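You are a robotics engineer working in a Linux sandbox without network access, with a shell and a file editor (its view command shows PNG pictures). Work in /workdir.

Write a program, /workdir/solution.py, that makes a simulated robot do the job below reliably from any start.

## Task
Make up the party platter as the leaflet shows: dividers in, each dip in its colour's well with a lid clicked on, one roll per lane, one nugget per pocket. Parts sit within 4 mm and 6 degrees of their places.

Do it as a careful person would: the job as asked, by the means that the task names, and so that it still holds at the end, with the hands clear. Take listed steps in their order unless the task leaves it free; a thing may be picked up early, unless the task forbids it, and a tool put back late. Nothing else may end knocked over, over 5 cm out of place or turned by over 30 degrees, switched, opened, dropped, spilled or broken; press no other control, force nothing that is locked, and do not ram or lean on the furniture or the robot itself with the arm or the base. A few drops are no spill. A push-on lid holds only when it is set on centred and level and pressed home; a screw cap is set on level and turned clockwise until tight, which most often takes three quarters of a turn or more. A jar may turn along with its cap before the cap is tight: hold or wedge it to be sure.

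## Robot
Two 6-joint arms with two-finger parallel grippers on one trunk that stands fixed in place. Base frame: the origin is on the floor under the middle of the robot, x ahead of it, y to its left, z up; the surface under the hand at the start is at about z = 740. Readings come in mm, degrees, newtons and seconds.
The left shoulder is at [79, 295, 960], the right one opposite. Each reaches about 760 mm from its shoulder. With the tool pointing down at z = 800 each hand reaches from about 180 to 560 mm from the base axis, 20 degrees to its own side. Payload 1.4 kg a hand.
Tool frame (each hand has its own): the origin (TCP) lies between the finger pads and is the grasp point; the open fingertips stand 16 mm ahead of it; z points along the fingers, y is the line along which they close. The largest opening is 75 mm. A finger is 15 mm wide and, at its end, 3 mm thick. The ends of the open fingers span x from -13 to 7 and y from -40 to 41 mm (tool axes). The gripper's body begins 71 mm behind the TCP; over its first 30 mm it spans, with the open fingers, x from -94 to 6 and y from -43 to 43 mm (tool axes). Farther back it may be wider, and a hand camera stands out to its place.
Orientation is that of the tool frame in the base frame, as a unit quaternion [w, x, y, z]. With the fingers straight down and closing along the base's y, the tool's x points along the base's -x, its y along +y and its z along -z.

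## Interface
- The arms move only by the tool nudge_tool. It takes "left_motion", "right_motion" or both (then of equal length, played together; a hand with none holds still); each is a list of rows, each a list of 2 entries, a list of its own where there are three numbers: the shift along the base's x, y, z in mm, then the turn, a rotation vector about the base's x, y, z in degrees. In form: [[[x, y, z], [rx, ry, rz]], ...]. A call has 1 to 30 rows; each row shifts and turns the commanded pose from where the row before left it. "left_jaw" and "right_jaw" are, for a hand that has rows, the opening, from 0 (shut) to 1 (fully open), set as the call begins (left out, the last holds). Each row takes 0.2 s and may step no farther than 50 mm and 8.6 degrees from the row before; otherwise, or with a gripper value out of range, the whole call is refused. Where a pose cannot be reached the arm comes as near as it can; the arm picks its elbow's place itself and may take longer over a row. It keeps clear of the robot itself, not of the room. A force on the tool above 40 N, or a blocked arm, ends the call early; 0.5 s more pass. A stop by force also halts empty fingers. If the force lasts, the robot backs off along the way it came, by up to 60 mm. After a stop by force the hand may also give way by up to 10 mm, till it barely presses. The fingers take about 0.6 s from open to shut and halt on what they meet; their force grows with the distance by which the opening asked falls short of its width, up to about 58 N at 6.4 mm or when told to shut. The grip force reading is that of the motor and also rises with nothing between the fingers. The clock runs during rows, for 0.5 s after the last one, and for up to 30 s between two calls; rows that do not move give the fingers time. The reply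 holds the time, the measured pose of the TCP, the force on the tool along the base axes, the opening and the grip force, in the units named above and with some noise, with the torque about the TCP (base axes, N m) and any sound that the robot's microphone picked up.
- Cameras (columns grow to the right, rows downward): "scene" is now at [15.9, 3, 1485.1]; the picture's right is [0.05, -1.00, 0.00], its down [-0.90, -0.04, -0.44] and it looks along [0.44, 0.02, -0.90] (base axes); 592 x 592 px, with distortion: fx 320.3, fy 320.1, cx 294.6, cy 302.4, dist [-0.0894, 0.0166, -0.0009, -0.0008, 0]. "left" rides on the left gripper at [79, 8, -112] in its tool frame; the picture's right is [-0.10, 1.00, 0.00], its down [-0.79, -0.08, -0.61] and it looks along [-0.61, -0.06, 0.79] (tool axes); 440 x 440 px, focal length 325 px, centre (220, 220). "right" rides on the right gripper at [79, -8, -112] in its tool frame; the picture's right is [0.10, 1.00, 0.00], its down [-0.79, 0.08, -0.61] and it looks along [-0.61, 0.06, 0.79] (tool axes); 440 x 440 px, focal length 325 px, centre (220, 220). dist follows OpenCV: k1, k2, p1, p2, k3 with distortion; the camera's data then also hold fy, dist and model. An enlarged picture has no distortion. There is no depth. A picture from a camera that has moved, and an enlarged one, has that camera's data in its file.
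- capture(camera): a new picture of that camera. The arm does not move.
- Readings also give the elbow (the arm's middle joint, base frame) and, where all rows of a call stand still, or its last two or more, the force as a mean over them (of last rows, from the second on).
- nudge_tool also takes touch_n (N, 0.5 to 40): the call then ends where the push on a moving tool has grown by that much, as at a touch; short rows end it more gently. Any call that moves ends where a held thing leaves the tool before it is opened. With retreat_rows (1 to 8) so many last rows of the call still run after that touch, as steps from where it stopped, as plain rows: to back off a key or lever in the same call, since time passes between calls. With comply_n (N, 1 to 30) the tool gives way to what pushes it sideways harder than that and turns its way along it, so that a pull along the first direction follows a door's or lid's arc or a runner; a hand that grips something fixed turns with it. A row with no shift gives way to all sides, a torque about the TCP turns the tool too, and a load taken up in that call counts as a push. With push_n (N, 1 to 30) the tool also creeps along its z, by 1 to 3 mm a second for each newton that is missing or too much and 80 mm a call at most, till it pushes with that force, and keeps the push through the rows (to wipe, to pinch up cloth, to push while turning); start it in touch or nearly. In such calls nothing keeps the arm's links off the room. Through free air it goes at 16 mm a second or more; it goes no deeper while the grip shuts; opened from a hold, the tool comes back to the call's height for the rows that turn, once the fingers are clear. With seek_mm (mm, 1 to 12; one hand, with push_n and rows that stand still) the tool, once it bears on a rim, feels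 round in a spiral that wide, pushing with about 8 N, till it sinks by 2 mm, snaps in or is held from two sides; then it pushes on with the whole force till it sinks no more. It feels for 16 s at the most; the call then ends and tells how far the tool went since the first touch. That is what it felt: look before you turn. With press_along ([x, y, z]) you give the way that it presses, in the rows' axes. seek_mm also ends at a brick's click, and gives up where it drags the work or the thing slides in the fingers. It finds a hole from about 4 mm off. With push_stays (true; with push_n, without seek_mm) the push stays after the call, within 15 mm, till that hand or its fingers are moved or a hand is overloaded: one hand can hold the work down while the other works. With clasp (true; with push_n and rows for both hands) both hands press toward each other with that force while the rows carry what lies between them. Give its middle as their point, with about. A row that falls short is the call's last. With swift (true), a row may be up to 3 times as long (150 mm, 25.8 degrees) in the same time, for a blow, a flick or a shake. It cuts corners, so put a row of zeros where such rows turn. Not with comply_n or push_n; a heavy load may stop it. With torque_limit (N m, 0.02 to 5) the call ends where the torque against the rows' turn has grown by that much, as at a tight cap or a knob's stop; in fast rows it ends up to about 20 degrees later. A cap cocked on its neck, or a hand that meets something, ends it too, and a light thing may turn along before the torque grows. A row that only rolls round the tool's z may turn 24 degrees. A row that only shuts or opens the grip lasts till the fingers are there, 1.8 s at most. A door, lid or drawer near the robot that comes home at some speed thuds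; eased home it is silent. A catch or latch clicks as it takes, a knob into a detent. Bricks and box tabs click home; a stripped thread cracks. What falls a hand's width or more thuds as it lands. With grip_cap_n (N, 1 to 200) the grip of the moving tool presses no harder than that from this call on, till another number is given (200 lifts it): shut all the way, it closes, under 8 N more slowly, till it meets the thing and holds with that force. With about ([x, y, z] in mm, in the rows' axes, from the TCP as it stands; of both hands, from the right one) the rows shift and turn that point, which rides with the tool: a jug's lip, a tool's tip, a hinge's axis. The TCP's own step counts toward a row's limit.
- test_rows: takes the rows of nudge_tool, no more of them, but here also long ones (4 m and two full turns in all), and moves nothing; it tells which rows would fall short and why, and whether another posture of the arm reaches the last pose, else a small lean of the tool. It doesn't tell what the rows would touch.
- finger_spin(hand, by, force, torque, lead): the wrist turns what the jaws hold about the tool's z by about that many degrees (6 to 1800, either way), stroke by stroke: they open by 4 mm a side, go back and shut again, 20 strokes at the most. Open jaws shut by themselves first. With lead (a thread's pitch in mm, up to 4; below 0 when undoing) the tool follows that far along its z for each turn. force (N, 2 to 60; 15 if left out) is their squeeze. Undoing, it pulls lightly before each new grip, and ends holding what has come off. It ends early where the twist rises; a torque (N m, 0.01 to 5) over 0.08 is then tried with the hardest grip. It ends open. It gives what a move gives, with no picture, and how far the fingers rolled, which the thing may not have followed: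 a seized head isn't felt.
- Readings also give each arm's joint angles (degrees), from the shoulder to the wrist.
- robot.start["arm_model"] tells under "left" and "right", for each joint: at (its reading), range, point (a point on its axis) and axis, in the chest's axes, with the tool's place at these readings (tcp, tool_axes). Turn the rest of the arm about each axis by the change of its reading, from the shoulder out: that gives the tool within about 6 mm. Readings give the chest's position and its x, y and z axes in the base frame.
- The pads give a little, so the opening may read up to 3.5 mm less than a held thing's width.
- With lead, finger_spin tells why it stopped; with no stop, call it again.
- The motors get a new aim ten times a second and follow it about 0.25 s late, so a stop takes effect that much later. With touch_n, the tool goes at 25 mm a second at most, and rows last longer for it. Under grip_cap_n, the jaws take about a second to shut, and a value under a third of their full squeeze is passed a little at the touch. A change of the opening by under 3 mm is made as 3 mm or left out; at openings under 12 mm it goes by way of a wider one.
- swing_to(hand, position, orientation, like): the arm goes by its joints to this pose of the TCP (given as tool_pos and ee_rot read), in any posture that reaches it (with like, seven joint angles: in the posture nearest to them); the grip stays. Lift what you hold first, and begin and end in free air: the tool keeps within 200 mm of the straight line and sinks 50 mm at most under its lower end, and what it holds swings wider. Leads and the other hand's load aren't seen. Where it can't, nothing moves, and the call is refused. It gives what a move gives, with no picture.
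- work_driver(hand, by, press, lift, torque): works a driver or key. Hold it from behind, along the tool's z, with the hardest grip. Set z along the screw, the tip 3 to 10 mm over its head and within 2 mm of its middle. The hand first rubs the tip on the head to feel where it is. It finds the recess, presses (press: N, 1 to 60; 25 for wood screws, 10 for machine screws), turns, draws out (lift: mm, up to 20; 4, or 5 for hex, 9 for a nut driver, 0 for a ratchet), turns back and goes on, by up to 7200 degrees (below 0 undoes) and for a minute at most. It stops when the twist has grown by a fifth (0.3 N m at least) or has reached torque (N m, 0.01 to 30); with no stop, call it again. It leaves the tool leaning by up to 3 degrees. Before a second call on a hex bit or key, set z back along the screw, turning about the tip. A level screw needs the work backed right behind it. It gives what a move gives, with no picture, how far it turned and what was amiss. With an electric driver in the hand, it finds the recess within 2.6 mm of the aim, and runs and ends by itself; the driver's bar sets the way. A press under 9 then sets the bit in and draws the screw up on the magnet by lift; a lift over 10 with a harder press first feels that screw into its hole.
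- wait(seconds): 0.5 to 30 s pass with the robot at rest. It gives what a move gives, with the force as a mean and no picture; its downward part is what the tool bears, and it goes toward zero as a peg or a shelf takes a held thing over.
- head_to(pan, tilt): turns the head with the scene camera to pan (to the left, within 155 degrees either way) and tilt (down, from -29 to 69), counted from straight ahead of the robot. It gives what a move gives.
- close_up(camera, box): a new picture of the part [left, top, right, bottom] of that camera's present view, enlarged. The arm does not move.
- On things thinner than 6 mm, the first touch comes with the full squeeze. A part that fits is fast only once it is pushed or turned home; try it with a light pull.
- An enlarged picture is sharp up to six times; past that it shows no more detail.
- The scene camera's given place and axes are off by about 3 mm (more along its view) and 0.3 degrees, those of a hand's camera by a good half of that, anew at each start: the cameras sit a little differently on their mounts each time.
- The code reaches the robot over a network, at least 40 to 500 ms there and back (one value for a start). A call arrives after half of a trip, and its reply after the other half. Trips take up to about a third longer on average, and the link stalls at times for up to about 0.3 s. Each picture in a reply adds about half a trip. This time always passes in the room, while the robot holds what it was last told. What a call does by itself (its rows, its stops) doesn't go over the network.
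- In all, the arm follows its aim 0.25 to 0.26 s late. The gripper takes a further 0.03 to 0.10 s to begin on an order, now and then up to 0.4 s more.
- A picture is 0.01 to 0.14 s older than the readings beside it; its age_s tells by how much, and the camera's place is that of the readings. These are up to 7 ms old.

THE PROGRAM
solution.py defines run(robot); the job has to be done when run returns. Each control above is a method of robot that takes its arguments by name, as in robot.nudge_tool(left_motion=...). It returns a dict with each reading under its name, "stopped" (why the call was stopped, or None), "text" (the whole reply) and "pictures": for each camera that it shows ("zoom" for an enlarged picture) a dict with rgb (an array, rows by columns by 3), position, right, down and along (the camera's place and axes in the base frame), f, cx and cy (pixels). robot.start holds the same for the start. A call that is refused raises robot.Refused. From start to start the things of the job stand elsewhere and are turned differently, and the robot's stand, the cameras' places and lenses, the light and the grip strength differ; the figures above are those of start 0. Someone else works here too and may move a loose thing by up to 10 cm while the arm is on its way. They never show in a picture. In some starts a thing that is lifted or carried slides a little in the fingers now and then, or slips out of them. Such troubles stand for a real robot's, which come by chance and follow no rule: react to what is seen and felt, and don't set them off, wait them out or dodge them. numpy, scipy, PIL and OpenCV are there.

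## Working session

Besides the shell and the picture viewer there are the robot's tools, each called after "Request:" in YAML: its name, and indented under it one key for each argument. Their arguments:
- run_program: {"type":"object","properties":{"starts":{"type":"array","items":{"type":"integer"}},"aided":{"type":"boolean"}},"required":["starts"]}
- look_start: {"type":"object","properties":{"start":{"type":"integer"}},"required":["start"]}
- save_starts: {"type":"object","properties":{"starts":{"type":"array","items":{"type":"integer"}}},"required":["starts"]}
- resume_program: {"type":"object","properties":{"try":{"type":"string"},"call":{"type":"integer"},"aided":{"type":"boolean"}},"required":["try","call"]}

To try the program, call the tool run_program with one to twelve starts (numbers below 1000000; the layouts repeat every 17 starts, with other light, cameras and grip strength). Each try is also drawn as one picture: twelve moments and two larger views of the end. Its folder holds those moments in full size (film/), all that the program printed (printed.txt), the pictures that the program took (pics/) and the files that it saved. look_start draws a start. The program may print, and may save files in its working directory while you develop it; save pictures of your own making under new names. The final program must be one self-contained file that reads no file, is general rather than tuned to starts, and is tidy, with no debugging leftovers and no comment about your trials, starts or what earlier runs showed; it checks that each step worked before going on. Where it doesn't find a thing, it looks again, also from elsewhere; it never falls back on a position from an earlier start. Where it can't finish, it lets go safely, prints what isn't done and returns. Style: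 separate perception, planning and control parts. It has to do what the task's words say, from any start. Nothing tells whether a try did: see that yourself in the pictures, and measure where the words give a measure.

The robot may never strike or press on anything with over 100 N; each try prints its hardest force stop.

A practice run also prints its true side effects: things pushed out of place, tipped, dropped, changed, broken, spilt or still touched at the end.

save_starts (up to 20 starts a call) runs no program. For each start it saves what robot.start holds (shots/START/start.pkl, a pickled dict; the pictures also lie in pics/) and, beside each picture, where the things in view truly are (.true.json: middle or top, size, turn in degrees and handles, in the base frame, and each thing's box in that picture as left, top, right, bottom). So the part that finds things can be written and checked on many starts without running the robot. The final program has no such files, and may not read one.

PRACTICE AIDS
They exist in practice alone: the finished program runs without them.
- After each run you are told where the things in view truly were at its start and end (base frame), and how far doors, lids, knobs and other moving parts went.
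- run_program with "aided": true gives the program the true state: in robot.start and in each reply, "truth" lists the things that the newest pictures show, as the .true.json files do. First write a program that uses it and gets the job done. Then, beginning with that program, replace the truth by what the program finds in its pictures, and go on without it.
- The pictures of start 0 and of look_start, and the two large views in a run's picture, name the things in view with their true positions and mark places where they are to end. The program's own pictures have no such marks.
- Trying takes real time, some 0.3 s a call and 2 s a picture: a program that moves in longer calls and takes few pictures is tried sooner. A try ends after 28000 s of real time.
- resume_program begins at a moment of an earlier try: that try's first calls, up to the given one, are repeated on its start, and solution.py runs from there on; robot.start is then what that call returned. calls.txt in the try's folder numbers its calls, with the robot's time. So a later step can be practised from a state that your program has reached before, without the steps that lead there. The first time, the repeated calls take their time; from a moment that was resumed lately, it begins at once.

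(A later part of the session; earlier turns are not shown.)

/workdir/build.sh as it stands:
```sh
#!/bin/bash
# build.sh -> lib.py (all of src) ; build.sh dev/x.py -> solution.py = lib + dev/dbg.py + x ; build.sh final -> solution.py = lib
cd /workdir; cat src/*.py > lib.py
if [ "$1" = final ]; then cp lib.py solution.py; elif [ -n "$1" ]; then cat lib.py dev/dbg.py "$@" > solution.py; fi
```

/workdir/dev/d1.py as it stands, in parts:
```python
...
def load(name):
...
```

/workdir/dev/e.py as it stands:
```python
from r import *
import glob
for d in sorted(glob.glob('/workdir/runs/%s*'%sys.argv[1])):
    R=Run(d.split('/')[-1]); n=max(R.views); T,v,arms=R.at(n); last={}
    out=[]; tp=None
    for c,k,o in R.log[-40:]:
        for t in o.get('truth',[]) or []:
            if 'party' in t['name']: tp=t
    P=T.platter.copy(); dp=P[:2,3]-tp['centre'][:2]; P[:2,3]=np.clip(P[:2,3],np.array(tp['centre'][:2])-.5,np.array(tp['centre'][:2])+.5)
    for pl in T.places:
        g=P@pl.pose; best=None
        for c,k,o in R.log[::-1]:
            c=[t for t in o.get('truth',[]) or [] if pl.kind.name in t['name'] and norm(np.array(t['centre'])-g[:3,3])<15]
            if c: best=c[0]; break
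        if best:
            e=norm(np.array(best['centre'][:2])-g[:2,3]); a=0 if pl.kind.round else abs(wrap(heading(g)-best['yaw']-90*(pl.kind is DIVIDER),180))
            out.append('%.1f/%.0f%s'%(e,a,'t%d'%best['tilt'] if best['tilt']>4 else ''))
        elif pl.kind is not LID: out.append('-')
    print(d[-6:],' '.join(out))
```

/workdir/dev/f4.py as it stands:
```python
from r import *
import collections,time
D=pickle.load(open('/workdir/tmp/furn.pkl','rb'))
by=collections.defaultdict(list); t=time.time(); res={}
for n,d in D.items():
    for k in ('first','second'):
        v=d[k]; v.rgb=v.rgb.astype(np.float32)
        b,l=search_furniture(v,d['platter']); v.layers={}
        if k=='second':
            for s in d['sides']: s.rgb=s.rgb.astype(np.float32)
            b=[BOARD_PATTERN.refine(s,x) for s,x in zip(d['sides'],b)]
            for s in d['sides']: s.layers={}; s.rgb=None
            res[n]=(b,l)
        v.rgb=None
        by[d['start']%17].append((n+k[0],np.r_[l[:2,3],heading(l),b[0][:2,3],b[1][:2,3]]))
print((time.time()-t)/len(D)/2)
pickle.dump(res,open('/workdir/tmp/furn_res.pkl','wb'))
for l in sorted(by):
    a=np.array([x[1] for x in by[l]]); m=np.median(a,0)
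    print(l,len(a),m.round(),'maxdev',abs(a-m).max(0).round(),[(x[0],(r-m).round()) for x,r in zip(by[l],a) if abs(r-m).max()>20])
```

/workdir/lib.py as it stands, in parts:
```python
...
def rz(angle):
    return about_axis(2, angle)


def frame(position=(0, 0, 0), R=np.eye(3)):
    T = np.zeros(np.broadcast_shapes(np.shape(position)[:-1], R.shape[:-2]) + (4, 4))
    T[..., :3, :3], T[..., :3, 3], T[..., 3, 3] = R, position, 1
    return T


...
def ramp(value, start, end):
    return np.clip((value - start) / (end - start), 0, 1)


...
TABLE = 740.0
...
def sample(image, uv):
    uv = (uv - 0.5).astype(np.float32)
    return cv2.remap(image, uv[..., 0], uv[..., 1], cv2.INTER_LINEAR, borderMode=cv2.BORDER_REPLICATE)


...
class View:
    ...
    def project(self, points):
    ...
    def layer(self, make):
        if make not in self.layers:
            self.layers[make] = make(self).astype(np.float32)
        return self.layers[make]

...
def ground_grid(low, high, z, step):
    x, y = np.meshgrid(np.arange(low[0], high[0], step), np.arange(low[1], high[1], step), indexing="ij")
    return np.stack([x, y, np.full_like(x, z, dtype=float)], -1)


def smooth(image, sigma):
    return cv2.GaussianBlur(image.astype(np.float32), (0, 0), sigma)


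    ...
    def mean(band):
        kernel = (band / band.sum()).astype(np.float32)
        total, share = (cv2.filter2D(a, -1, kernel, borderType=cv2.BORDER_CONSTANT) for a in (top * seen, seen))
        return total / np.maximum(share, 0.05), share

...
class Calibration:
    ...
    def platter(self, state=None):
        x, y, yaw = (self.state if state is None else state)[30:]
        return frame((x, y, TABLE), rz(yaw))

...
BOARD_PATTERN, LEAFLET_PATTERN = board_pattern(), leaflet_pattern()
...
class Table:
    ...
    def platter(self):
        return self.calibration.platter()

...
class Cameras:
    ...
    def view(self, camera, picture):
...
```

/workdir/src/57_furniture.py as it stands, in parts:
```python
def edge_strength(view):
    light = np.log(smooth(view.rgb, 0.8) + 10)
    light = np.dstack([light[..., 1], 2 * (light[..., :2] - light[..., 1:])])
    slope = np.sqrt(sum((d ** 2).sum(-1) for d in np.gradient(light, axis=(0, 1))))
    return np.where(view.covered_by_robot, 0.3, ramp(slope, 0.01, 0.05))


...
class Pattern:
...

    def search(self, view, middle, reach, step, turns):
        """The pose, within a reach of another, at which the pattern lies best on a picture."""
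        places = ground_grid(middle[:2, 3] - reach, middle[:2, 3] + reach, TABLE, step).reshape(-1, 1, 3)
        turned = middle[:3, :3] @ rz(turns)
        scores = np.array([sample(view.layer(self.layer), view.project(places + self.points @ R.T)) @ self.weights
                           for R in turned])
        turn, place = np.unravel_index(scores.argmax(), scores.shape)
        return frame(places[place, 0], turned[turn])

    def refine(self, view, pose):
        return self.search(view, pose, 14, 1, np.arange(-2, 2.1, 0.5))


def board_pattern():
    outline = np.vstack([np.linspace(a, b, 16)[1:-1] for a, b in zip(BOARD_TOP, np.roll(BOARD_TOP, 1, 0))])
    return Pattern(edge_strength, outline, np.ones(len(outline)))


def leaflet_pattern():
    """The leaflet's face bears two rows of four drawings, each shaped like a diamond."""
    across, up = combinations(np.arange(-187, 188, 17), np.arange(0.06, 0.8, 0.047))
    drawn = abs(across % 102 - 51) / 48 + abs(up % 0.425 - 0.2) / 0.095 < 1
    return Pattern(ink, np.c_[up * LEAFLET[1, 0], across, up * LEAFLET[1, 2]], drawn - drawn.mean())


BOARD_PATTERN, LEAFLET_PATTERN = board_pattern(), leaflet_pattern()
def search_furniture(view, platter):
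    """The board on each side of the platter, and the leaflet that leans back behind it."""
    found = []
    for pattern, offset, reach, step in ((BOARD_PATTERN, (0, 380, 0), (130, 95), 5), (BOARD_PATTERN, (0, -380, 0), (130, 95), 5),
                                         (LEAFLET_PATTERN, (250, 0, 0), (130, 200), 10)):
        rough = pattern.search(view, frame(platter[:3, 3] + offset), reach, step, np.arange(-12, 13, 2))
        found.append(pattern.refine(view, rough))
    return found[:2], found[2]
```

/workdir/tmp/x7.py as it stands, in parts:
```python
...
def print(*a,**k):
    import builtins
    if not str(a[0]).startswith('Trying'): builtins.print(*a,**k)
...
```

```bash
cd /workdir/dev; cat > f6.py <<'EOF'
from r import *
D=pickle.load(open('/workdir/tmp/furn.pkl','rb'))
ref={l:np.median([np.r_[d['world'][0][0][:2,3],d['world'][0][1][:2,3]] for d in D.values() if d['start']%17==l],0) for l in range(17)}
def mk(cov,lo,hi):
    def es(view):
        light = np.log(smooth(view.rgb, .8) + 10)
        light = np.dstack([light[..., 1], 2 * (light[..., :2] - light[..., 1:])])
        slope = np.sqrt(sum((d ** 2).sum(-1) for d in np.gradient(light, axis=(0, 1))))
        return np.where(view.covered_by_robot, cov, ramp(slope, lo, hi))
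    return es
def search(view,layer,middle,reach,step,turns,lams):
    places = ground_grid(middle[:2, 3] - reach, middle[:2, 3] + reach, TABLE, step).reshape(-1, 1, 3)
    turned = middle[:3, :3] @ rz(turns)
    sc=np.array([sample(view.layer(layer), view.project(places + BOARD_PATTERN.points @ R.T)).mean(1) for R in turned])
    out=[]
    for lam in lams:
        s=sc-lam*((places[:,0,0]-middle[0,3])/reach[0])**2
        turn, place = np.unravel_index(s.argmax(), s.shape); out.append(places[place,0,:2])
    return np.array(out)
lams=(0,.15,.3,.5)
for key in ((.6,.01,.05),(.75,.01,.05),(.6,.005,.03),(.6,.015,.07)):
    E=[];N=[]; L=mk(*key)
    for n,d in D.items():
        for k in ('first','second'):
            v=d[k]; u=v.rgb; v.rgb=u.astype(np.float32)
            b=np.hstack([search(v,L,frame(d['platter'][:3,3]+(-10,s*380,0)),np.array((130,95)),5,np.arange(-6,7,2),lams) for s in (1,-1)])
            v.layers={}; v.rgb=u
            E.append(b-ref[d['start']%17]); N.append(n+k[0])
    E=np.array(E)
    for i,lam in enumerate(lams): print(key,lam,E[:,i].std(0).round(1),[(n,e.round().astype(int).tolist()) for n,e in zip(N,E[:,i]) if abs(e).max()>15][:6],(abs(E[:,i]).max(1)>15).sum(),flush=True)
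EOF
timeout 570 python3 f6.py
```

```text
(0.6, 0.01, 0.05) 0 [  4.5   3.3  11.0   2.8] [('027_start19f', [0, -2, -88, 0]), ('038_start90f', [37, -2, 1, -1]), ('038_start91f', [-2, 5, -73, -4]), ('038_start91s', [-2, 0, -68, -4])] 4
(0.6, 0.01, 0.05) 0.15 [ 3.4  3.3  6.4  2.8] [('038_start91f', [-2, 5, -53, -4]), ('038_start91s', [-2, 0, -48, 1])] 2
(0.6, 0.01, 0.05) 0.3 [ 3.4  3.3  6.4  2.9] [('038_start91f', [-2, 5, -53, -4]), ('038_start91s', [-2, 0, -48, 1])] 2
(0.6, 0.01, 0.05) 0.5 [ 3.4  3.3  6.4  2.9] [('038_start91f', [-2, 5, -53, -4]), ('038_start91s', [3, 0, -48, 1])] 2
(0.75, 0.01, 0.05) 0 [  3.4   3.3  11.6   2.8] [('027_start19f', [0, -2, -88, 0]), ('038_start91f', [-2, 5, -88, -4]), ('038_start91s', [-2, 0, -68, -4])] 3
(0.75, 0.01, 0.05) 0.15 [ 3.4  3.3  8.2  3.1] [('027_start19f', [0, -2, -43, 15]), ('038_start91f', [-2, 5, -53, -4]), ('038_start91s', [-2, 0, -68, -4])] 3
(0.75, 0.01, 0.05) 0.3 [ 3.4  3.3  6.4  2.8] [('038_start91f', [-2, 5, -53, -4]), ('038_start91s', [-2, 0, -48, 1])] 2
(0.75, 0.01, 0.05) 0.5 [ 3.4  3.3  6.3  2.8] [('038_start91f', [-2, 5, -53, -4]), ('038_start91s', [3, 0, -48, 1])] 2
(0.6, 0.005, 0.03) 0 [ 11.9   4.8   8.1   3.7] [('027_start19f', [0, -2, -58, 25]), ('028_start39s', [35, 3, -1, -1]), ('033_start39s', [35, 3, -1, 4]), ('034_start56f', [36, -7, 5, -1]), ('034_start56s', [36, 3, 0, -1]), ('038_start87f', [75, -3, 3, 0])] 11
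(0.6, 0.005, 0.03) 0.15 [ 7.7  4.8  6.5  3.1] [('028_start39s', [35, 3, -1, -1]), ('033_start39s', [35, 3, -1, 4]), ('034_start56f', [36, -7, 0, -1]), ('034_start56s', [36, 3, 0, -1]), ('038_start90f', [37, -2, 1, -1]), ('038_start90s', [37, -42, 1, -1])] 8
(0.6, 0.005, 0.03) 0.3 [ 6.2  4.7  7.6  3.9] [('028_start39s', [35, 3, -1, -1]), ('034_start52s', [-3, -2, -51, 27]), ('038_start90f', [37, -2, 1, -1]), ('038_start90s', [37, -42, 1, -1]), ('038_start91f', [-2, 5, -53, -4]), ('038_start91s', [3, 0, -48, 1])] 6
(0.6, 0.005, 0.03) 0.5 [  5.6   4.7  16.0   6.5] [('025_start1f', [1, 8, -57, 12]), ('025_start1s', [-4, -2, -62, -3]), ('026_start1f', [1, 8, -57, 12]), ('026_start1s', [-4, -2, -62, -3]), ('028_start35f', [2, -7, -56, 22]), ('028_start35s', [-3, -2, -56, 27])] 16
(0.6, 0.015, 0.07) 0 [  3.4   3.2  11.4   2.9] [('027_start19f', [-5, -2, -88, 0]), ('038_start91f', [-2, 5, -83, -4]), ('038_start91s', [-2, 0, -68, -4])] 3
(0.6, 0.015, 0.07) 0.15 [ 3.4  3.2  7.4  2.9] [('038_start91f', [-2, 5, -68, -4]), ('038_start91s', [-2, 0, -53, -4])] 2
(0.6, 0.015, 0.07) 0.3 [ 3.4  3.2  6.9  2.9] [('038_start91f', [-2, 5, -63, -4]), ('038_start91s', [-2, 0, -48, -4])] 2
(0.6, 0.015, 0.07) 0.5 [ 3.4  3.2  6.3  2.8] [('038_start91f', [-2, 5, -53, 1]), ('038_start91s', [-2, 0, -48, -4])] 2
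```

```bash
cd /workdir; python3 - <<'EOF'
import sys; sys.path[:0]=['dev']; from ed import *
sub('57',"view.covered_by_robot, 0.3,","view.covered_by_robot, 0.6,")
sub('57','''    def search(self, view, middle, reach, step, turns):
        """The pose, within a reach of another, at which the pattern lies best on a picture."""
''','''    def search(self, view, middle, reach, step=5, turns=range(-12, 13, 2), distrust=0.2):
        """The pose, within a reach of another, at which the pattern lies best on a picture.

        Poses much nearer or farther than the one given have to fit better.
        """
''')
sub('57',"        turned = middle[:3, :3] @ rz(turns)\n","        turned = middle[:3, :3] @ rz(np.array(turns))\n")
sub('57','''                           for R in turned])
''','''                           for R in turned]) - distrust * ((places[:, 0, 0] - middle[0, 3]) / reach[0]) ** 2
''')
sub('57',"self.search(view, pose, 14, 1, np.arange(-2, 2.1, 0.5))","self.search(view, pose, (14, 14), 1, np.arange(-2, 2.1, 0.5), 0)")
sub('57',"np.ones(len(outline)))","np.full(len(outline), 1 / len(outline)))")
sub('57',"drawn - drawn.mean())","(drawn - drawn.mean()) / drawn.sum())")
s=open('src/57_furniture.py').read()
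s=s[:s.index("    found = []")]+'''    boards = [BOARD_PATTERN.search(view, frame(platter[:3, 3] + (-10, side * 380, 0)), (130, 95)) for side in (1, -1)]
    leaflet = LEAFLET_PATTERN.search(view, frame(platter[:3, 3] + (230, 0, 0)), (130, 200), step=10)
    return [BOARD_PATTERN.refine(view, board) for board in boards], LEAFLET_PATTERN.refine(view, leaflet)
'''
open('src/57_furniture.py','w').write(s)
EOF
./build.sh; cat src/57_furniture.py; cd dev; timeout 570 python3 f4.py
```

```text
def edge_strength(view):
    light = np.log(smooth(view.rgb, 0.8) + 10)
    light = np.dstack([light[..., 1], 2 * (light[..., :2] - light[..., 1:])])
    slope = np.sqrt(sum((d ** 2).sum(-1) for d in np.gradient(light, axis=(0, 1))))
    return np.where(view.covered_by_robot, 0.6, ramp(slope, 0.01, 0.05))


def ink(view):
    light = smooth(view.rgb[..., 1], 1.0)
    return ramp(light / (cv2.dilate(light, np.ones((25, 25))) + 1), 0.85, 0.55)


class Pattern:
    """Points of a thing that stands on the table, with how much of a picture's layer each should show."""

    def __init__(self, layer, points, weights):
        self.layer, self.points, self.weights = layer, points, weights

    def search(self, view, middle, reach, step=5, turns=range(-12, 13, 2), distrust=0.2):
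        """The pose, within a reach of another, at which the pattern lies best on a picture.

        Poses much nearer or farther than the one given have to fit better.
        """
        places = ground_grid(middle[:2, 3] - reach, middle[:2, 3] + reach, TABLE, step).reshape(-1, 1, 3)
        turned = middle[:3, :3] @ rz(np.array(turns))
        scores = np.array([sample(view.layer(self.layer), view.project(places + self.points @ R.T)) @ self.weights
                           for R in turned]) - distrust * ((places[:, 0, 0] - middle[0, 3]) / reach[0]) ** 2
        turn, place = np.unravel_index(scores.argmax(), scores.shape)
        return frame(places[place, 0], turned[turn])

    def refine(self, view, pose):
        return self.search(view, pose, (14, 14), 1, np.arange(-2, 2.1, 0.5), 0)


def board_pattern():
    outline = np.vstack([np.linspace(a, b, 16)[1:-1] for a, b in zip(BOARD_TOP, np.roll(BOARD_TOP, 1, 0))])
    return Pattern(edge_strength, outline, np.full(len(outline), 1 / len(outline)))


def leaflet_pattern():
    """The leaflet's face bears two rows of four drawings, each shaped like a diamond."""
    across, up = combinations(np.arange(-187, 188, 17), np.arange(0.06, 0.8, 0.047))
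    drawn = abs(across % 102 - 51) / 48 + abs(up % 0.425 - 0.2) / 0.095 < 1
    return Pattern(ink, np.c_[up * LEAFLET[1, 0], across, up * LEAFLET[1, 2]], (drawn - drawn.mean()) / drawn.sum())


BOARD_PATTERN, LEAFLET_PATTERN = board_pattern(), leaflet_pattern()


def search_furniture(view, platter):
    """The board on each side of the platter, and the leaflet that leans back behind it."""
    boards = [BOARD_PATTERN.search(view, frame(platter[:3, 3] + (-10, side * 380, 0)), (130, 95)) for side in (1, -1)]
    leaflet = LEAFLET_PATTERN.search(view, frame(platter[:3, 3] + (230, 0, 0)), (130, 200), step=10)
    return [BOARD_PATTERN.refine(view, board) for board in boards], LEAFLET_PATTERN.refine(view, leaflet)
0.8950348297754923
0 12 [ 549.0  -30.0   -1.0  343.0  296.0  345.0 -332.0] maxdev [ 10.0   6.0   1.0   7.0   5.0  10.0   5.0] []
1 12 [ 666.0  -70.0    6.0  427.0  317.0  445.0 -331.0] maxdev [  5.0   9.0   1.0   4.0  10.0   5.0   9.0] []
2 12 [ 562.0   30.0    4.0  348.0  346.0  350.0 -282.0] maxdev [  3.0   5.0   1.0   5.0   4.0  14.0   5.0] []
3 6 [ 563.0  -90.0   -0.0  346.0  247.0  330.0 -400.0] maxdev [ 6.0  4.0  1.0  4.0  7.0  7.0  7.0] []
4 6 [ 559.0   87.0   -4.0  336.0  386.0  339.0 -314.0] maxdev [ 10.0   5.0   2.0  11.0   4.0   9.0   5.0] []
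5 12 [ 541.0   31.0    2.0  333.0  376.0  348.0 -280.0] maxdev [  6.0  10.0   2.0   5.0  10.0   3.0   5.0] []
6 8 [ 556.0   -9.0    5.0  328.0  370.0  334.0 -301.0] maxdev [  7.0   6.0   1.0   4.0   6.0  76.0   8.0] [('038_start91f', array([ -7.0,   2.0,   0.0,  -4.0,   5.0, -67.0,  -5.0])), ('038_start91s', array([ -2.0,  -0.0,   1.0,  -2.0,   0.0, -76.0,  -6.0]))]
7 10 [ 660.0  -60.0    5.0  438.0  285.0  447.0 -381.0] maxdev [ 5.0  2.0  1.0  4.0  2.0  2.0  2.0] []
8 34 [ 591.0   31.0    2.0  393.0  347.0  396.0 -281.0] maxdev [ 11.0   9.0   1.0   9.0   7.0   7.0   7.0] []
9 10 [ 610.0  -46.0    2.0  391.0  297.0  389.0 -342.0] maxdev [ 7.0  7.0  1.0  5.0  5.0  4.0  7.0] []
10 10 [ 658.0   28.0    0.0  441.0  347.0  432.0 -291.0] maxdev [ 4.0  4.0  1.0  2.0  4.0  5.0  3.0] []
11 6 [ 616.0   36.0    0.0  387.0  316.0  396.0 -342.0] maxdev [ 3.0  2.0  1.0  5.0  4.0  3.0  3.0] []
12 2 [ 618.0  -49.0    7.0  377.0  300.0  393.0 -344.0] maxdev [ 2.0  2.0  0.0  0.0  2.0  0.0  3.0] []
13 4 [ 612.0   74.0   -2.0  380.0  361.0  394.0 -301.0] maxdev [ 8.0  3.0  1.0  5.0  2.0  6.0  3.0] []
14 4 [ 551.0  109.0   -2.0  340.0  442.0  347.0 -230.0] maxdev [ 4.0  4.0  1.0  7.0  3.0  3.0  5.0] []
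15 4 [ 652.0  -96.0    3.0  443.0  244.0  428.0 -401.0] maxdev [ 17.0   3.0   0.0  10.0   6.0   8.0   5.0] []
16 4 [ 548.0   -3.0    2.0  335.0  365.0  329.0 -295.0] maxdev [ 4.0  1.0  1.0  3.0  2.0  4.0  3.0] []
```

```bash
cd /workdir/dev; python3 e.py 038 2>&1 | tail -25; cd ..; grep -h SETBACK runs/038_*/out.txt | grep -v "no nugget is found" | cut -c1-120; for d in runs/038_*; do echo $d $(grep -c MOVE $d/out.txt); done
```

```text
art144 1.3/0 1.2/0 - - 0.5/0 0.5/1 2.2/0 1.1/0 0.8/0 1.0/1 1.4/1 3.1/2 1.8/1 0.6/0 0.6/2 0.9/1 1.4/0
tart85 0.4/0 1.0/0 - - 0.8/0 0.9/1 0.9/0 0.6/0 1.9/0 0.6/0 1.2/0 2.0/0 0.9/0 1.4/3 0.6/1 0.6/3 1.7/1
tart86 0.5/0 1.1/0 - - 0.5/0 1.0/1 0.6/0 1.0/0 1.4/0 1.4/1 0.4/0 1.3/3 1.2/3 2.0/1 2.3/2 1.3/0 -
tart87 1.3/0 1.0/0 - - 1.4/0 2.4/1 0.8/0 3.1/1 1.6/1 1.2/0 1.8/1 1.5/1 1.6/2 1.5/0 1.5/2 2.0/2 0.7/3
tart89 0.7/0 0.3/0 - - 1.2/0 2.1/0 1.0/0 1.5/0 2.5/1 1.1/0 1.0/0 2.0/2 2.6/0 2.9/2 2.1/2 1.3/0 0.8/2
tart90 0.4/0 0.9/0 - - 0.9/0 1.1/0 0.6/0 1.4/0 2.3/0 0.9/1 0.8/1 1.9/1 2.2/0 1.4/1 1.0/3 1.3/0 1.6/3
tart91 0.7/0 1.1/0 - - 0.6/0 1.0/1 1.4/0 1.0/0 2.3/0 0.5/1 0.6/1 0.5/1 1.7/2 2.0/1 2.3/1 0.9/2 2.0/2
tart94 0.6/0 1.0/0 - - 0.6/0 1.0/1 1.3/0 0.9/1 1.9/1 0.7/1 2.1/1 0.8/0 1.4/3 2.4/1 2.4/1 2.4/2 0.6/2
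tart95 0.4/0 0.9/0 - - 0.8/0 0.8/0 1.8/0 0.6/0 2.4/0 0.9/0 1.0/0 1.1/2 0.5/2 1.7/1 0.9/3 0.5/1 0.3/4
tart98 1.3/0 0.8/0 - - 0.5/0 2.4/1 1.5/0 0.6/0 1.2/0 1.0/1 1.5/3 2.7/0 0.8/2 1.4/1 1.6/3 2.4/0 1.4/1
tart99 0.1/0 1.6/0 - - 0.1/0 2.6/2 3.1/1 1.0/0 2.4/0 2.8/0 0.9/0 2.7/0 0.9/1 1.6/1 1.8/0 2.5/1 2.9/1
#116 SETBACK the fingers do not get down beside the dip (59, 69)
#481 SETBACK the left arm was stopped: out of reach (121, 123)
#186 SETBACK the right arm was stopped: stopped in row 12 (right hand): the held thing left the tool; the commanded pose
#120 SETBACK the fingers missed the dip (63, 69)
#409 SETBACK the left arm was stopped: stopped in row 15 (left hand): the held thing left the tool; the commanded pose i
#409 SETBACK the left arm was stopped: stopped in row 21 (left hand): the held thing left the tool; the commanded pose i
runs/038_start144 27
runs/038_start85 31
runs/038_start86 24
runs/038_start87 24
runs/038_start89 24
runs/038_start90 29
runs/038_start91 27
runs/038_start94 29
runs/038_start95 43
runs/038_start98 25
runs/038_start99 20
```

```bash
cd /workdir; cat src/85_handling.py
```

```text
# ======================================================================================
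# Control: taking, putting and pressing
# ======================================================================================

PARKED = np.array([-38.0, -8, 97, 72, 90, 0])


@dataclass
class Load:
    """A part in a hand."""
    move: Move
    taken: np.ndarray          # the part in the tool's frame, as it was gripped
    held: np.ndarray           # the same, as last seen
    origin: np.ndarray         # where it was taken from
    gap: float
    goal: np.ndarray           # in the frame of the platter, if it lies on that
    attempts: int = 0


class Hands:
    """Carries out single moves, one arm at a time, and checks each against the cameras and the readings."""
    SETTLE = 6                 # rows that it takes a hand to stand quite still
    GROPING = np.array([(0, 0, 0), (1.5, 0, 0), (0, 1.2, 0), (0, -1.2, 0), (-1.5, 0, 0), (0, 0, 0), (3, 0, 0), (-3, 0, 0)])

    def __init__(self, arms, table, cameras):
        self.arms, self.table, self.cameras = arms, table, cameras
        self.load = None

    def other(self, arm):
        return next(other for other in self.arms.values() if other is not arm)

    # ---- through free air

    def outline(self, arm, gap):
        """Points of a hand and of what it holds, in the tool's frame."""
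        points = hand_points(gap, gap)
        if self.load and self.load.move.hand == arm.hand:
            half = self.load.move.part.kind.half
            points = np.vstack([points, apply(self.load.held, surface(-half, half, 20))])
        return points

    def rise(self, arm):
        """Lifts a hand clear of the table; an arm that is nearly straight also draws it in."""
        for _ in range(4):
            tool = arm.pose
            lowest = apply(tool, self.outline(arm, arm.gap))[:, 2].min()
            if lowest > CARRY_HEIGHT - 12:
                return
            inward = unit((shoulder(arm.hand) - tool[:3, 3]) * [1, 1, 0])
            lines = [arm.line_to(shifted(hovering(tool, lowest), inward * pull)) for pull in (0, 15, 40)]
            arm.follow(next((line for line in lines if line[:, 2].min() > min(JOINT_LOW[2], arm.joints[2] - 1)), lines[-1]), 7)
        raise Setback(f"the {arm.hand} hand does not come free")

    def go(self, arm, q, gap=None):
        if np.isnan(q).any():
            raise Setback(f"the {arm.hand} arm does not reach")
        self.rise(arm)
        room = Room(self.table, without=self.load.move.part if self.load else None)
        widest = max(arm.gap, gap or 0)
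        for stops in ([q], [PARKED * [0.3, 1, 1, 1, 1, 1], q]):
            legs = [route(arm.model, room, start, end, self.outline(arm, widest), widest)
                    for start, end in zip([arm.joints, *stops], stops)]
            if all(leg is not None for leg in legs):
                return arm.follow(np.vstack(legs), 25 if self.load else 35, gap, self.SETTLE)
        raise Setback(f"the {arm.hand} arm finds no free way")

    def park(self, arm):
        if abs(arm.joints - PARKED).max() > 4:
            self.go(arm, PARKED)

    def travel(self, arm, tool, gap=None):
        self.park(self.other(arm))
        self.go(arm, arm.model.joints(tool), gap)

    def look_at(self, arm, target, yaw, tilt=0.0, distance=280.0):
        """A view of a point from the hand's camera, if the arm finds a pose for it."""
        tool = lookout(arm.model, Room(self.table), target, yaw, tilt, distance)
        if tool is not None:
            self.travel(arm, tool, FULL_GAP)
            return self.cameras.capture(arm.hand)

    def watch(self, arm, target):
        """Puts a hand where it sees a point from its own side and leaves room for the other hand there."""
        room, side = Room(self.table), SIDE[arm.hand]
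        room.fence(target[1] - side * 100, side)
        tool = lookout(arm.model, room, target + UP * 30, 90 * side, 10, 380)
        self.go(arm, PARKED if tool is None else arm.model.joints(tool), 0)

    # ---- the fingers

    def tip_room(self, tool, narrowest, widest):
        """How far the fingertips stay above the ground between two openings."""
        tips = apply(tool, np.vstack([finger_points(gap, gap + 2) for gap in np.arange(narrowest, widest + 1, 2)]))
        return (tips[:, 2] - self.table.ground(tips)).min()

    def clear_tips(self, arm, narrowest, widest, headroom=0.8):
        """Lifts a hand a little if its fingertips would scrape the ground."""
        for _ in range(2):
            lack = headroom - self.tip_room(arm.pose, narrowest, widest)
            if lack > 0:
                arm.glide(shifted(arm.pose, UP * min(lack + 0.7, 3)), 3)

    def let_go(self, arm, gap):
        """Opens the fingers; where something holds them back, it eases off and tries a little higher."""
        self.clear_tips(arm, arm.gap, gap, 1.8 if self.load.move.part.kind.give else 0.8)
        arm.set_gap(gap)
        if arm.gap < gap - 3:
            arm.set_gap(arm.gap - 1)
            arm.glide(shifted(arm.pose, UP * 4), 3)
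            arm.set_gap(gap)
        self.load = None

    # ---- taking

    def approach(self, move, leniency):
        """Brings the hand over a part and looks at it and its neighbours; tells whether it lies as thought."""
        arm, part, before = self.arms[move.hand], move.part, move.part.pose
        above = hovering(part.pose @ move.grip, part.corners[:, 2].min())
        self.travel(arm, above, move.pick_gap)
        view = self.cameras.capture(arm.hand)
        if view.clear(view.project(part.corners)).mean() < 0.4:
            view = self.look_at(arm, part.centre, 0, -30) or view
            self.travel(arm, above, move.pick_gap)
        if self.table.on_platter(part.pose):
            self.table.sight(view)
        fit = self.table.locate(part, [view], 9)
        if not convincing(part.kind, fit, leniency):
            self.table.forget([part])
            self.table.false_leads.append(part.centre)
            raise Setback(f"the {part.kind.name} is not where it was")
        part.pose = fit.pose
        self.check_neighbours(part, view)
        return norm(difference(part.pose, before)[3:]) < 25

    def check_neighbours(self, part, view):
        doubtful = self.table.review([view], self.table.around(part, 110))
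        if doubtful and self.table.review([self.cameras.close_up(part.centre + block([130, 130, 0]))], doubtful):
            raise Setback(f"something near the {part.kind.name} has been moved")

    def take(self, move):
        arm, part, kind = self.arms[move.hand], move.part, move.part.kind
        tool, tips = part.pose @ move.grip, [[0, 0, FINGER_TIP]]
        above = hovering(tool, part.corners[:, 2].min())
        arm.trim_gap(move.pick_gap)
        entry = part.corners[:, 2].max() - apply(tool, tips)[0, 2]
        if not arm.come_down(tool, way_out(tool), entry, tips, min((move.pick_gap - move.width) / 2 - 1, 2)):
            raise Setback(f"the fingers do not get down beside the {kind.name}")
        leaning = abs(tool[2, 1]) > 0.3      # then the lower finger leaves the ground as it shuts
        self.clear_tips(arm, move.width - kind.give, move.width if leaning else move.pick_gap)
        try:
            arm.shut(kind.grip_force)
            if not (arm.grips and move.width - 8 < arm.gap < move.width + 3):
                raise Setback(f"the fingers missed the {kind.name}")
        except Setback:
            arm.set_gap(move.pick_gap)
            raise
        planned = inverse(move.grip)
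        held = changed(planned, difference(inverse(arm.pose) @ part.pose, planned) * [1, 0, 1, 0, 1, 0])
        goal = inverse(self.table.platter) @ move.goal if self.table.on_platter(move.goal) else None
        self.load = Load(move, held, held, arm.pose @ held, arm.gap, goal)
        arm.back_off(shifted(arm.pose, (above - tool)[:3, 3]))

    def rake(self, move):
        """Draws a part along the table with the backs of the shut fingers."""
        arm, part = self.arms[move.hand], move.part
        tool, pull = part.pose @ move.grip, (move.goal - part.pose)[:3, 3] * [1, 1, 0]
        if not arm.come_down(tool, way_out(tool), 15, [[0, 0, FINGER_TIP]], 1.5):
            raise Setback(f"the fingers do not get down behind the {part.kind.name}")
        arm.glide(shifted(tool, pull - UP * move.dip), 4)
        part.pose = shifted(part.pose, pull - 4 * unit(pull))
        arm.back_off(hovering(arm.pose, part.corners[:, 2].min()))

    def weigh_up_load(self, views):
        """Measures how the load lies in the hand; tells whether it is still there."""
        load, part, arm = self.load, self.load.move.part, self.arms[self.load.move.hand]
        tool = views[0].pose @ inverse(arm.model.mount)
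        part.pose, kind = tool @ load.held, part.kind
        axes = np.kron(np.eye(2), tool[:3, :3])
        shape = squashed(kind, load.held[1, :3], load.move.width - arm.gap - PAD_GIVE) if kind.give else kind
        masks, doubt = [(view, self.table.hiding(view, part)) for view in views], axes @ IN_HAND[kind] @ axes.T
        fit = fit_part(shape, masks, tool @ load.taken, doubt, part.pose, 7)
        slid = fit_part(shape, masks, fit.pose, 4 * doubt, reach=10)
        if slid.matched > 1.2 * fit.matched and convincing(kind, slid, 0.3):
            fit, load.taken = slid, inverse(tool) @ slid.pose
        if convincing(kind, fit, 0.3):
            part.pose = fit.pose
        load.held = inverse(arm.pose) @ part.pose
        return arm.grips and arm.gap > load.gap - 12

    def check_load(self):
        """Forgets a load that is no longer in the hand."""
        if self.load:
            arm = self.arms[self.load.move.hand]
            arm.call([arm.STILL] * 10)
            if not self.weigh_up_load([self.cameras.capture(arm.hand)]):
                self.table.forget([self.load.move.part])
                self.load = None

    # ---- putting

    def views_of(self, part, arm, on_platter):
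        """A hand's view of a part. It sees too little of a divider: the other cameras add to that."""
        own = self.cameras.capture(arm.hand)
        if not on_platter:
            return [own]
        further = [self.cameras.capture(self.other(arm).hand), self.cameras.platter()] if part.kind is DIVIDER else []
        seen = self.table.sight_all([own, *further])
        if not seen and not self.table.sight(self.cameras.platter()):
            raise Setback("the platter is not where it was")
        return [own] + [view for view in seen if view is not own]

    def lower(self, goal):
        """Brings the load down to a pose; tells whether it got there."""
        kind, arm = self.load.move.part.kind, self.arms[self.load.move.hand]
        tool = goal @ inverse(self.load.held)
        if kind.give:
            tool = shifted(tool, UP * np.clip(2.8 - self.tip_room(tool, arm.gap, arm.gap + 10), 0, 3))
        ends = apply(self.load.held, [(x * kind.half[0] * (not kind.round), 0, 0) for x in (-1, 1)])
        arm.come_down(tool, way_out(tool), kind.entry, ends, 0.9 if kind is DIVIDER else 1.3)
        if kind is DIVIDER and arm.JAMMED < arm.above(tool) < RING_TOP - FLOOR + 3:
            arm.feel_in()
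        self.table.calibration.loosen_platter(0.25, 0.06)
        return arm.above(tool) < arm.JAMMED + 3 * kind.food

    def put(self, goal):
        """Sets the load down at a pose and draws the hand back."""
        load, part, arm = self.load, self.load.move.part, self.arms[self.load.move.hand]
        relative, on_platter = inverse(self.table.platter) @ goal, self.table.on_platter(goal)
        tool = goal @ inverse(load.held)
        lift = (hovering(tool, goal[2, 3] - part.kind.half[2]) - tool)[:3, 3]
        if part.kind is DIVIDER and on_platter:
            self.watch(self.other(arm), goal[:3, 3])
        else:
            self.park(self.other(arm))
        self.go(arm, arm.model.joints(shifted(tool, lift)))
        arm.heard = ""
        for aside in np.zeros((3, 3)) if part.kind.food else self.GROPING @ rz(heading(tool)).T:
            part.pose = arm.pose @ load.held
            if not self.weigh_up_load(self.views_of(part, arm, on_platter)):
                raise Setback(f"the {part.kind.name} slipped out")
            goal = self.table.platter @ relative if on_platter else goal
            if self.lower(shifted(goal, aside)):
                break
            arm.back_off(shifted(goal @ inverse(load.held), lift), self.SETTLE)
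        else:
            raise Setback(f"the {part.kind.name} does not go in")
        part.pose = arm.pose @ load.held
        self.let_go(arm, max(load.move.release_gap, arm.gap + 6))
        arm.back_off(shifted(arm.pose, lift), self.SETTLE)

    def check_put(self, move):
        """Sees where a part has come to rest."""
        arm, part, table = self.arms[move.hand], move.part, self.table
        views = self.views_of(part, arm, table.on_platter(part.pose))
        fit = table.locate(part, views, likely=table.resting(CUP, part.pose)[0] if part.kind is CUP else None)
        if not convincing(part.kind, fit, 0.2):
            raise Setback(f"the {part.kind.name} is not where it was put")
        part.pose = fit.pose
        self.check_neighbours(part, views[0])

    def press(self, lid, hand, tool):
        """Presses a lid home with shut fingertips; tells whether it clicked."""
        arm, above = self.arms[hand], hovering(tool, lid.centre[2])
        self.travel(arm, above, 0)
        arm.heard = ""
        arm.come_down(shifted(tool, UP), UP, 2, [[0, 0, FINGER_TIP]], 2)
        for force in (12, 22, 30):
            if not arm.clicked:
                arm.push_down(force)
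        arm.back_off(above)
        self.table.calibration.loosen_platter(0.25, 0.06)
        return arm.clicked

    def leave(self):
        """Sets down whatever is still held, back where it came from, and takes both hands away."""
        if self.load:
            with suppress(Setback):
                self.put(self.load.origin)
        if self.load:
            with suppress(Setback):
                self.set_down_here()
        for arm in self.arms.values():
            with suppress(Setback):
                self.park(arm)

    def set_down_here(self):
        arm = self.arms[self.load.move.hand]
        foot = apply(arm.pose, self.outline(arm, arm.gap))[:, 2].min()
        with suppress(Setback):
            arm.come_down(shifted(arm.pose, UP * (TABLE - foot)), UP, foot - TABLE, [[0, 0, 0]], np.inf)
        self.let_go(arm, self.load.move.pick_gap)
```

```bash
cd /workdir; grep "MOVE\|  put\|SETBACK" runs/038_start95/out.txt | awk '/MOVE/{printf "\n%s",$0; next} {printf " |%s",$0}' | sed 's/  put #[0-9]* ([0-9, ]*)//; s/ t[0-9]* MOVE//' | cut -c1-190 | tail -36; grep -n "near_enough" -B3 -A3 src/30_parts.py | head -70
```

```text
#273 r lid(515,-285)->(372,33) c1.1 y105 t0 l0 a0 g56/71/62 | [ 0.1 -0.8  0.9] [ 1.2  0.9] 
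#316 l roll(417,399)->(549,138) c1.8 y0 t0 l-6 a0 g28/43/33 | [-0.0  0.5 -0.1] [ 0.5  0.5] ERR [ 0.7 -0.3 -0.6] yaw -0 tilt 2
#341 l roll(359,405)->(510,139) c1.1 y0 t0 l0 a0 g28/44/33 | [ 0.0  1.3 -0.1] [ 1.3  0.9] ERR [ 1.3 -0.4 -0.6] yaw -1 tilt 0
#366 l roll(475,405)->(470,139) c1.0 y180 t0 l0 a0 g28/44/33 | [-0.1 -2.7 -0.2] [ 2.7  1.9] ERR [ 0.7 -2.3 -0.7] yaw 0 tilt 0
#391 l roll(301,400)->(431,139) c1.0 y180 t0 l0 a0 g28/44/33 | [-1.3  0.3 -0.2] [ 1.3  1.1] ERR [ 1.0 -1.1 -0.7] yaw 0 tilt 0
#415 l roll(533,399)->(391,139) c1.2 y180 t0 l0 a0 g28/44/33 | [ 1.0 -0.9 -0.1] [ 1.3  1.4] ERR [ 0.8 -0.5 -0.6] yaw -1 tilt 0
#439 l roll(617,486)->(352,139) c5.1 y0 t40 l0 a-7 g28/44/33 | [-1.2 -2.3  0.1] [ 2.6  0.6] ERR [-0.1 -3.0 -0.4] yaw 0 tilt 2
#474 r nugget(286,273)->(528,-102) c6.6 y180 t42 l0 a0 g35/50/44 | [ 0.9 -1.1  0.1] [ 1.4  3.6] ERR [ 0.0 -1.2  0.1] yaw 1 tilt 0
#502 l nugget(415,268)->(450,-102) c4.5 y180 t36 l0 a0 g35/50/44 | [ 2.3 -2.1  0.0] [ 3.1  4.1] ERR [-0.6 -1.0  0.0] yaw 1 tilt 0
#529 r nugget(452,-104)->(450,-102) c3.2 y180 t0 l0 a0 g35/41/44 | [ 0.3  0.5  0.1] [ 0.6  1.4] ERR [ 0.4  0.2  0.1] yaw -1 tilt 0
#556 l nugget(358,277)->(372,-102) c2.4 y180 t20 l0 a0 g35/50/44 | [ 0.9  0.9  0.0] [ 1.3  0.8] ERR [ 0.0 -0.6  0.0] yaw -0 tilt 0
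#581 l nugget(473,276)->(528,-44) c5.3 y0 t36 l0 a0 g35/50/41 | [ 0.4  0.2  0.0] [ 0.5  4.5] ERR [ 0.5 -0.1  0.0] yaw -2 tilt 0
#606 r nugget(528,-44)->(528,-44) c5.8 y0 t20 l0 a0 g35/41/41 | [ 3.8  0.3  0.0] [ 3.8  6.6] ERR [-0.3 -0.5  0.0] yaw -2 tilt 0
#633 r nugget(531,-44)->(527,-44) c5.7 y0 t30 l0 a0 g35/41/41 | [ 0.3 -0.9  0.0] [ 1.0  3.4] ERR [-1.0 -1.0  0.0] yaw 0 tilt 0
#659 l nugget(632,366)->(325,275)* c20.3 y90 t49 l0 a0 g48/63/57
#663 l nugget(626,365)->(571,356)* c5.0 y15 t0 l-56 a0 g0/0/0
#665 l nugget(628,299)->(574,287)* c6.2 y15 t0 l-56 a0 g0/0/0
#682 l nugget(629,299)->(594,296)* c3.4 y15 t0 l-56 a0 g0/0/0
#699 l nugget(628,301)->(594,300)* c3.4 y15 t0 l-56 a0 g0/0/0
#717 l nugget(604,297)->(449,-44) c7.8 y0 t20 l-7 a0 g35/50/40 | [ 0.1  1.8  0.0] [ 1.8  5.3] ERR [-0.9 -0.9  0.0] yaw -1 tilt 0
#742 r nugget(450,-42)->(450,-44) c3.9 y0 t10 l0 a0 g35/44/44 | [-0.6  0.1  0.0] [ 0.6  2.5] ERR [-0.5 -0.6  0.0] yaw -2 tilt 0
#769 l nugget(632,365)->(325,275)* c19.9 y105 t52 l-7 a0 g48/63/57
#773 l nugget(625,363)->(571,347)* c5.0 y15 t0 l-56 a0 g0/0/0
#775 l nugget(631,368)->(599,359)* c5.7 y15 t15 l56 a0 g0/0/0
#794 l nugget(611,355)->(637,353)* c20.7 y-4 t8 l49 a0 g0/0/0
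#796 l nugget(628,362)->(599,344)* c4.1 y-150 t0 l-56 a0 g0/0/0
#798 l nugget(629,366)->(604,346)* c7.6 y-150 t-15 l-56 a0 g0/0/0
#815 l nugget(622,356)->(569,338)* c4.1 y15 t0 l-56 a0 g0/0/0
#817 l nugget(630,361)->(609,333)* c7.0 y45 t30 l56 a0 g0/0/0
#820 l nugget(626,362)->(608,335)* c10.5 y-150 t-30 l-56 a0 g0/0/0
#837 l nugget(626,344)->(587,301)* c3.8 y45 t15 l56 a0 g0/0/0
#839 l nugget(626,346)->(574,343)* c10.1 y15 t0 l-56 a0 g0/0/0
#842 l nugget(629,349)->(609,321)* c7.2 y45 t30 l56 a0 g0/0/0
#845 l nugget(627,349)->(608,323)* c10.0 y-150 t-30 l-56 a0 g0/0/0
#863 l nugget(625,333)->(570,332)* c3.1 y0 t0 l56 a0 g0/0/0
#883 l nugget(582,329)->(371,-44) c4.3 y0 t30 l0 a0 g35/50/41 | [ 1.3 -0.0  0.1] [ 1.3  3.6] ERR [ 1.5 -0.5  0.1] yaw 0 tilt 0
42-    sole: tuple                # half the length and half the width of what it stands on
43-    grip_force: float
44-    entry: float               # how high above its place it meets the place's walls
45:    near_enough: tuple         # how many mm and degrees from its place it may seem to be
46-    round: bool = False
47-    outline: np.ndarray = None     # of a piece of food
48-    give: float = 0.0          # by how much a soft one may be squeezed in the grip
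```

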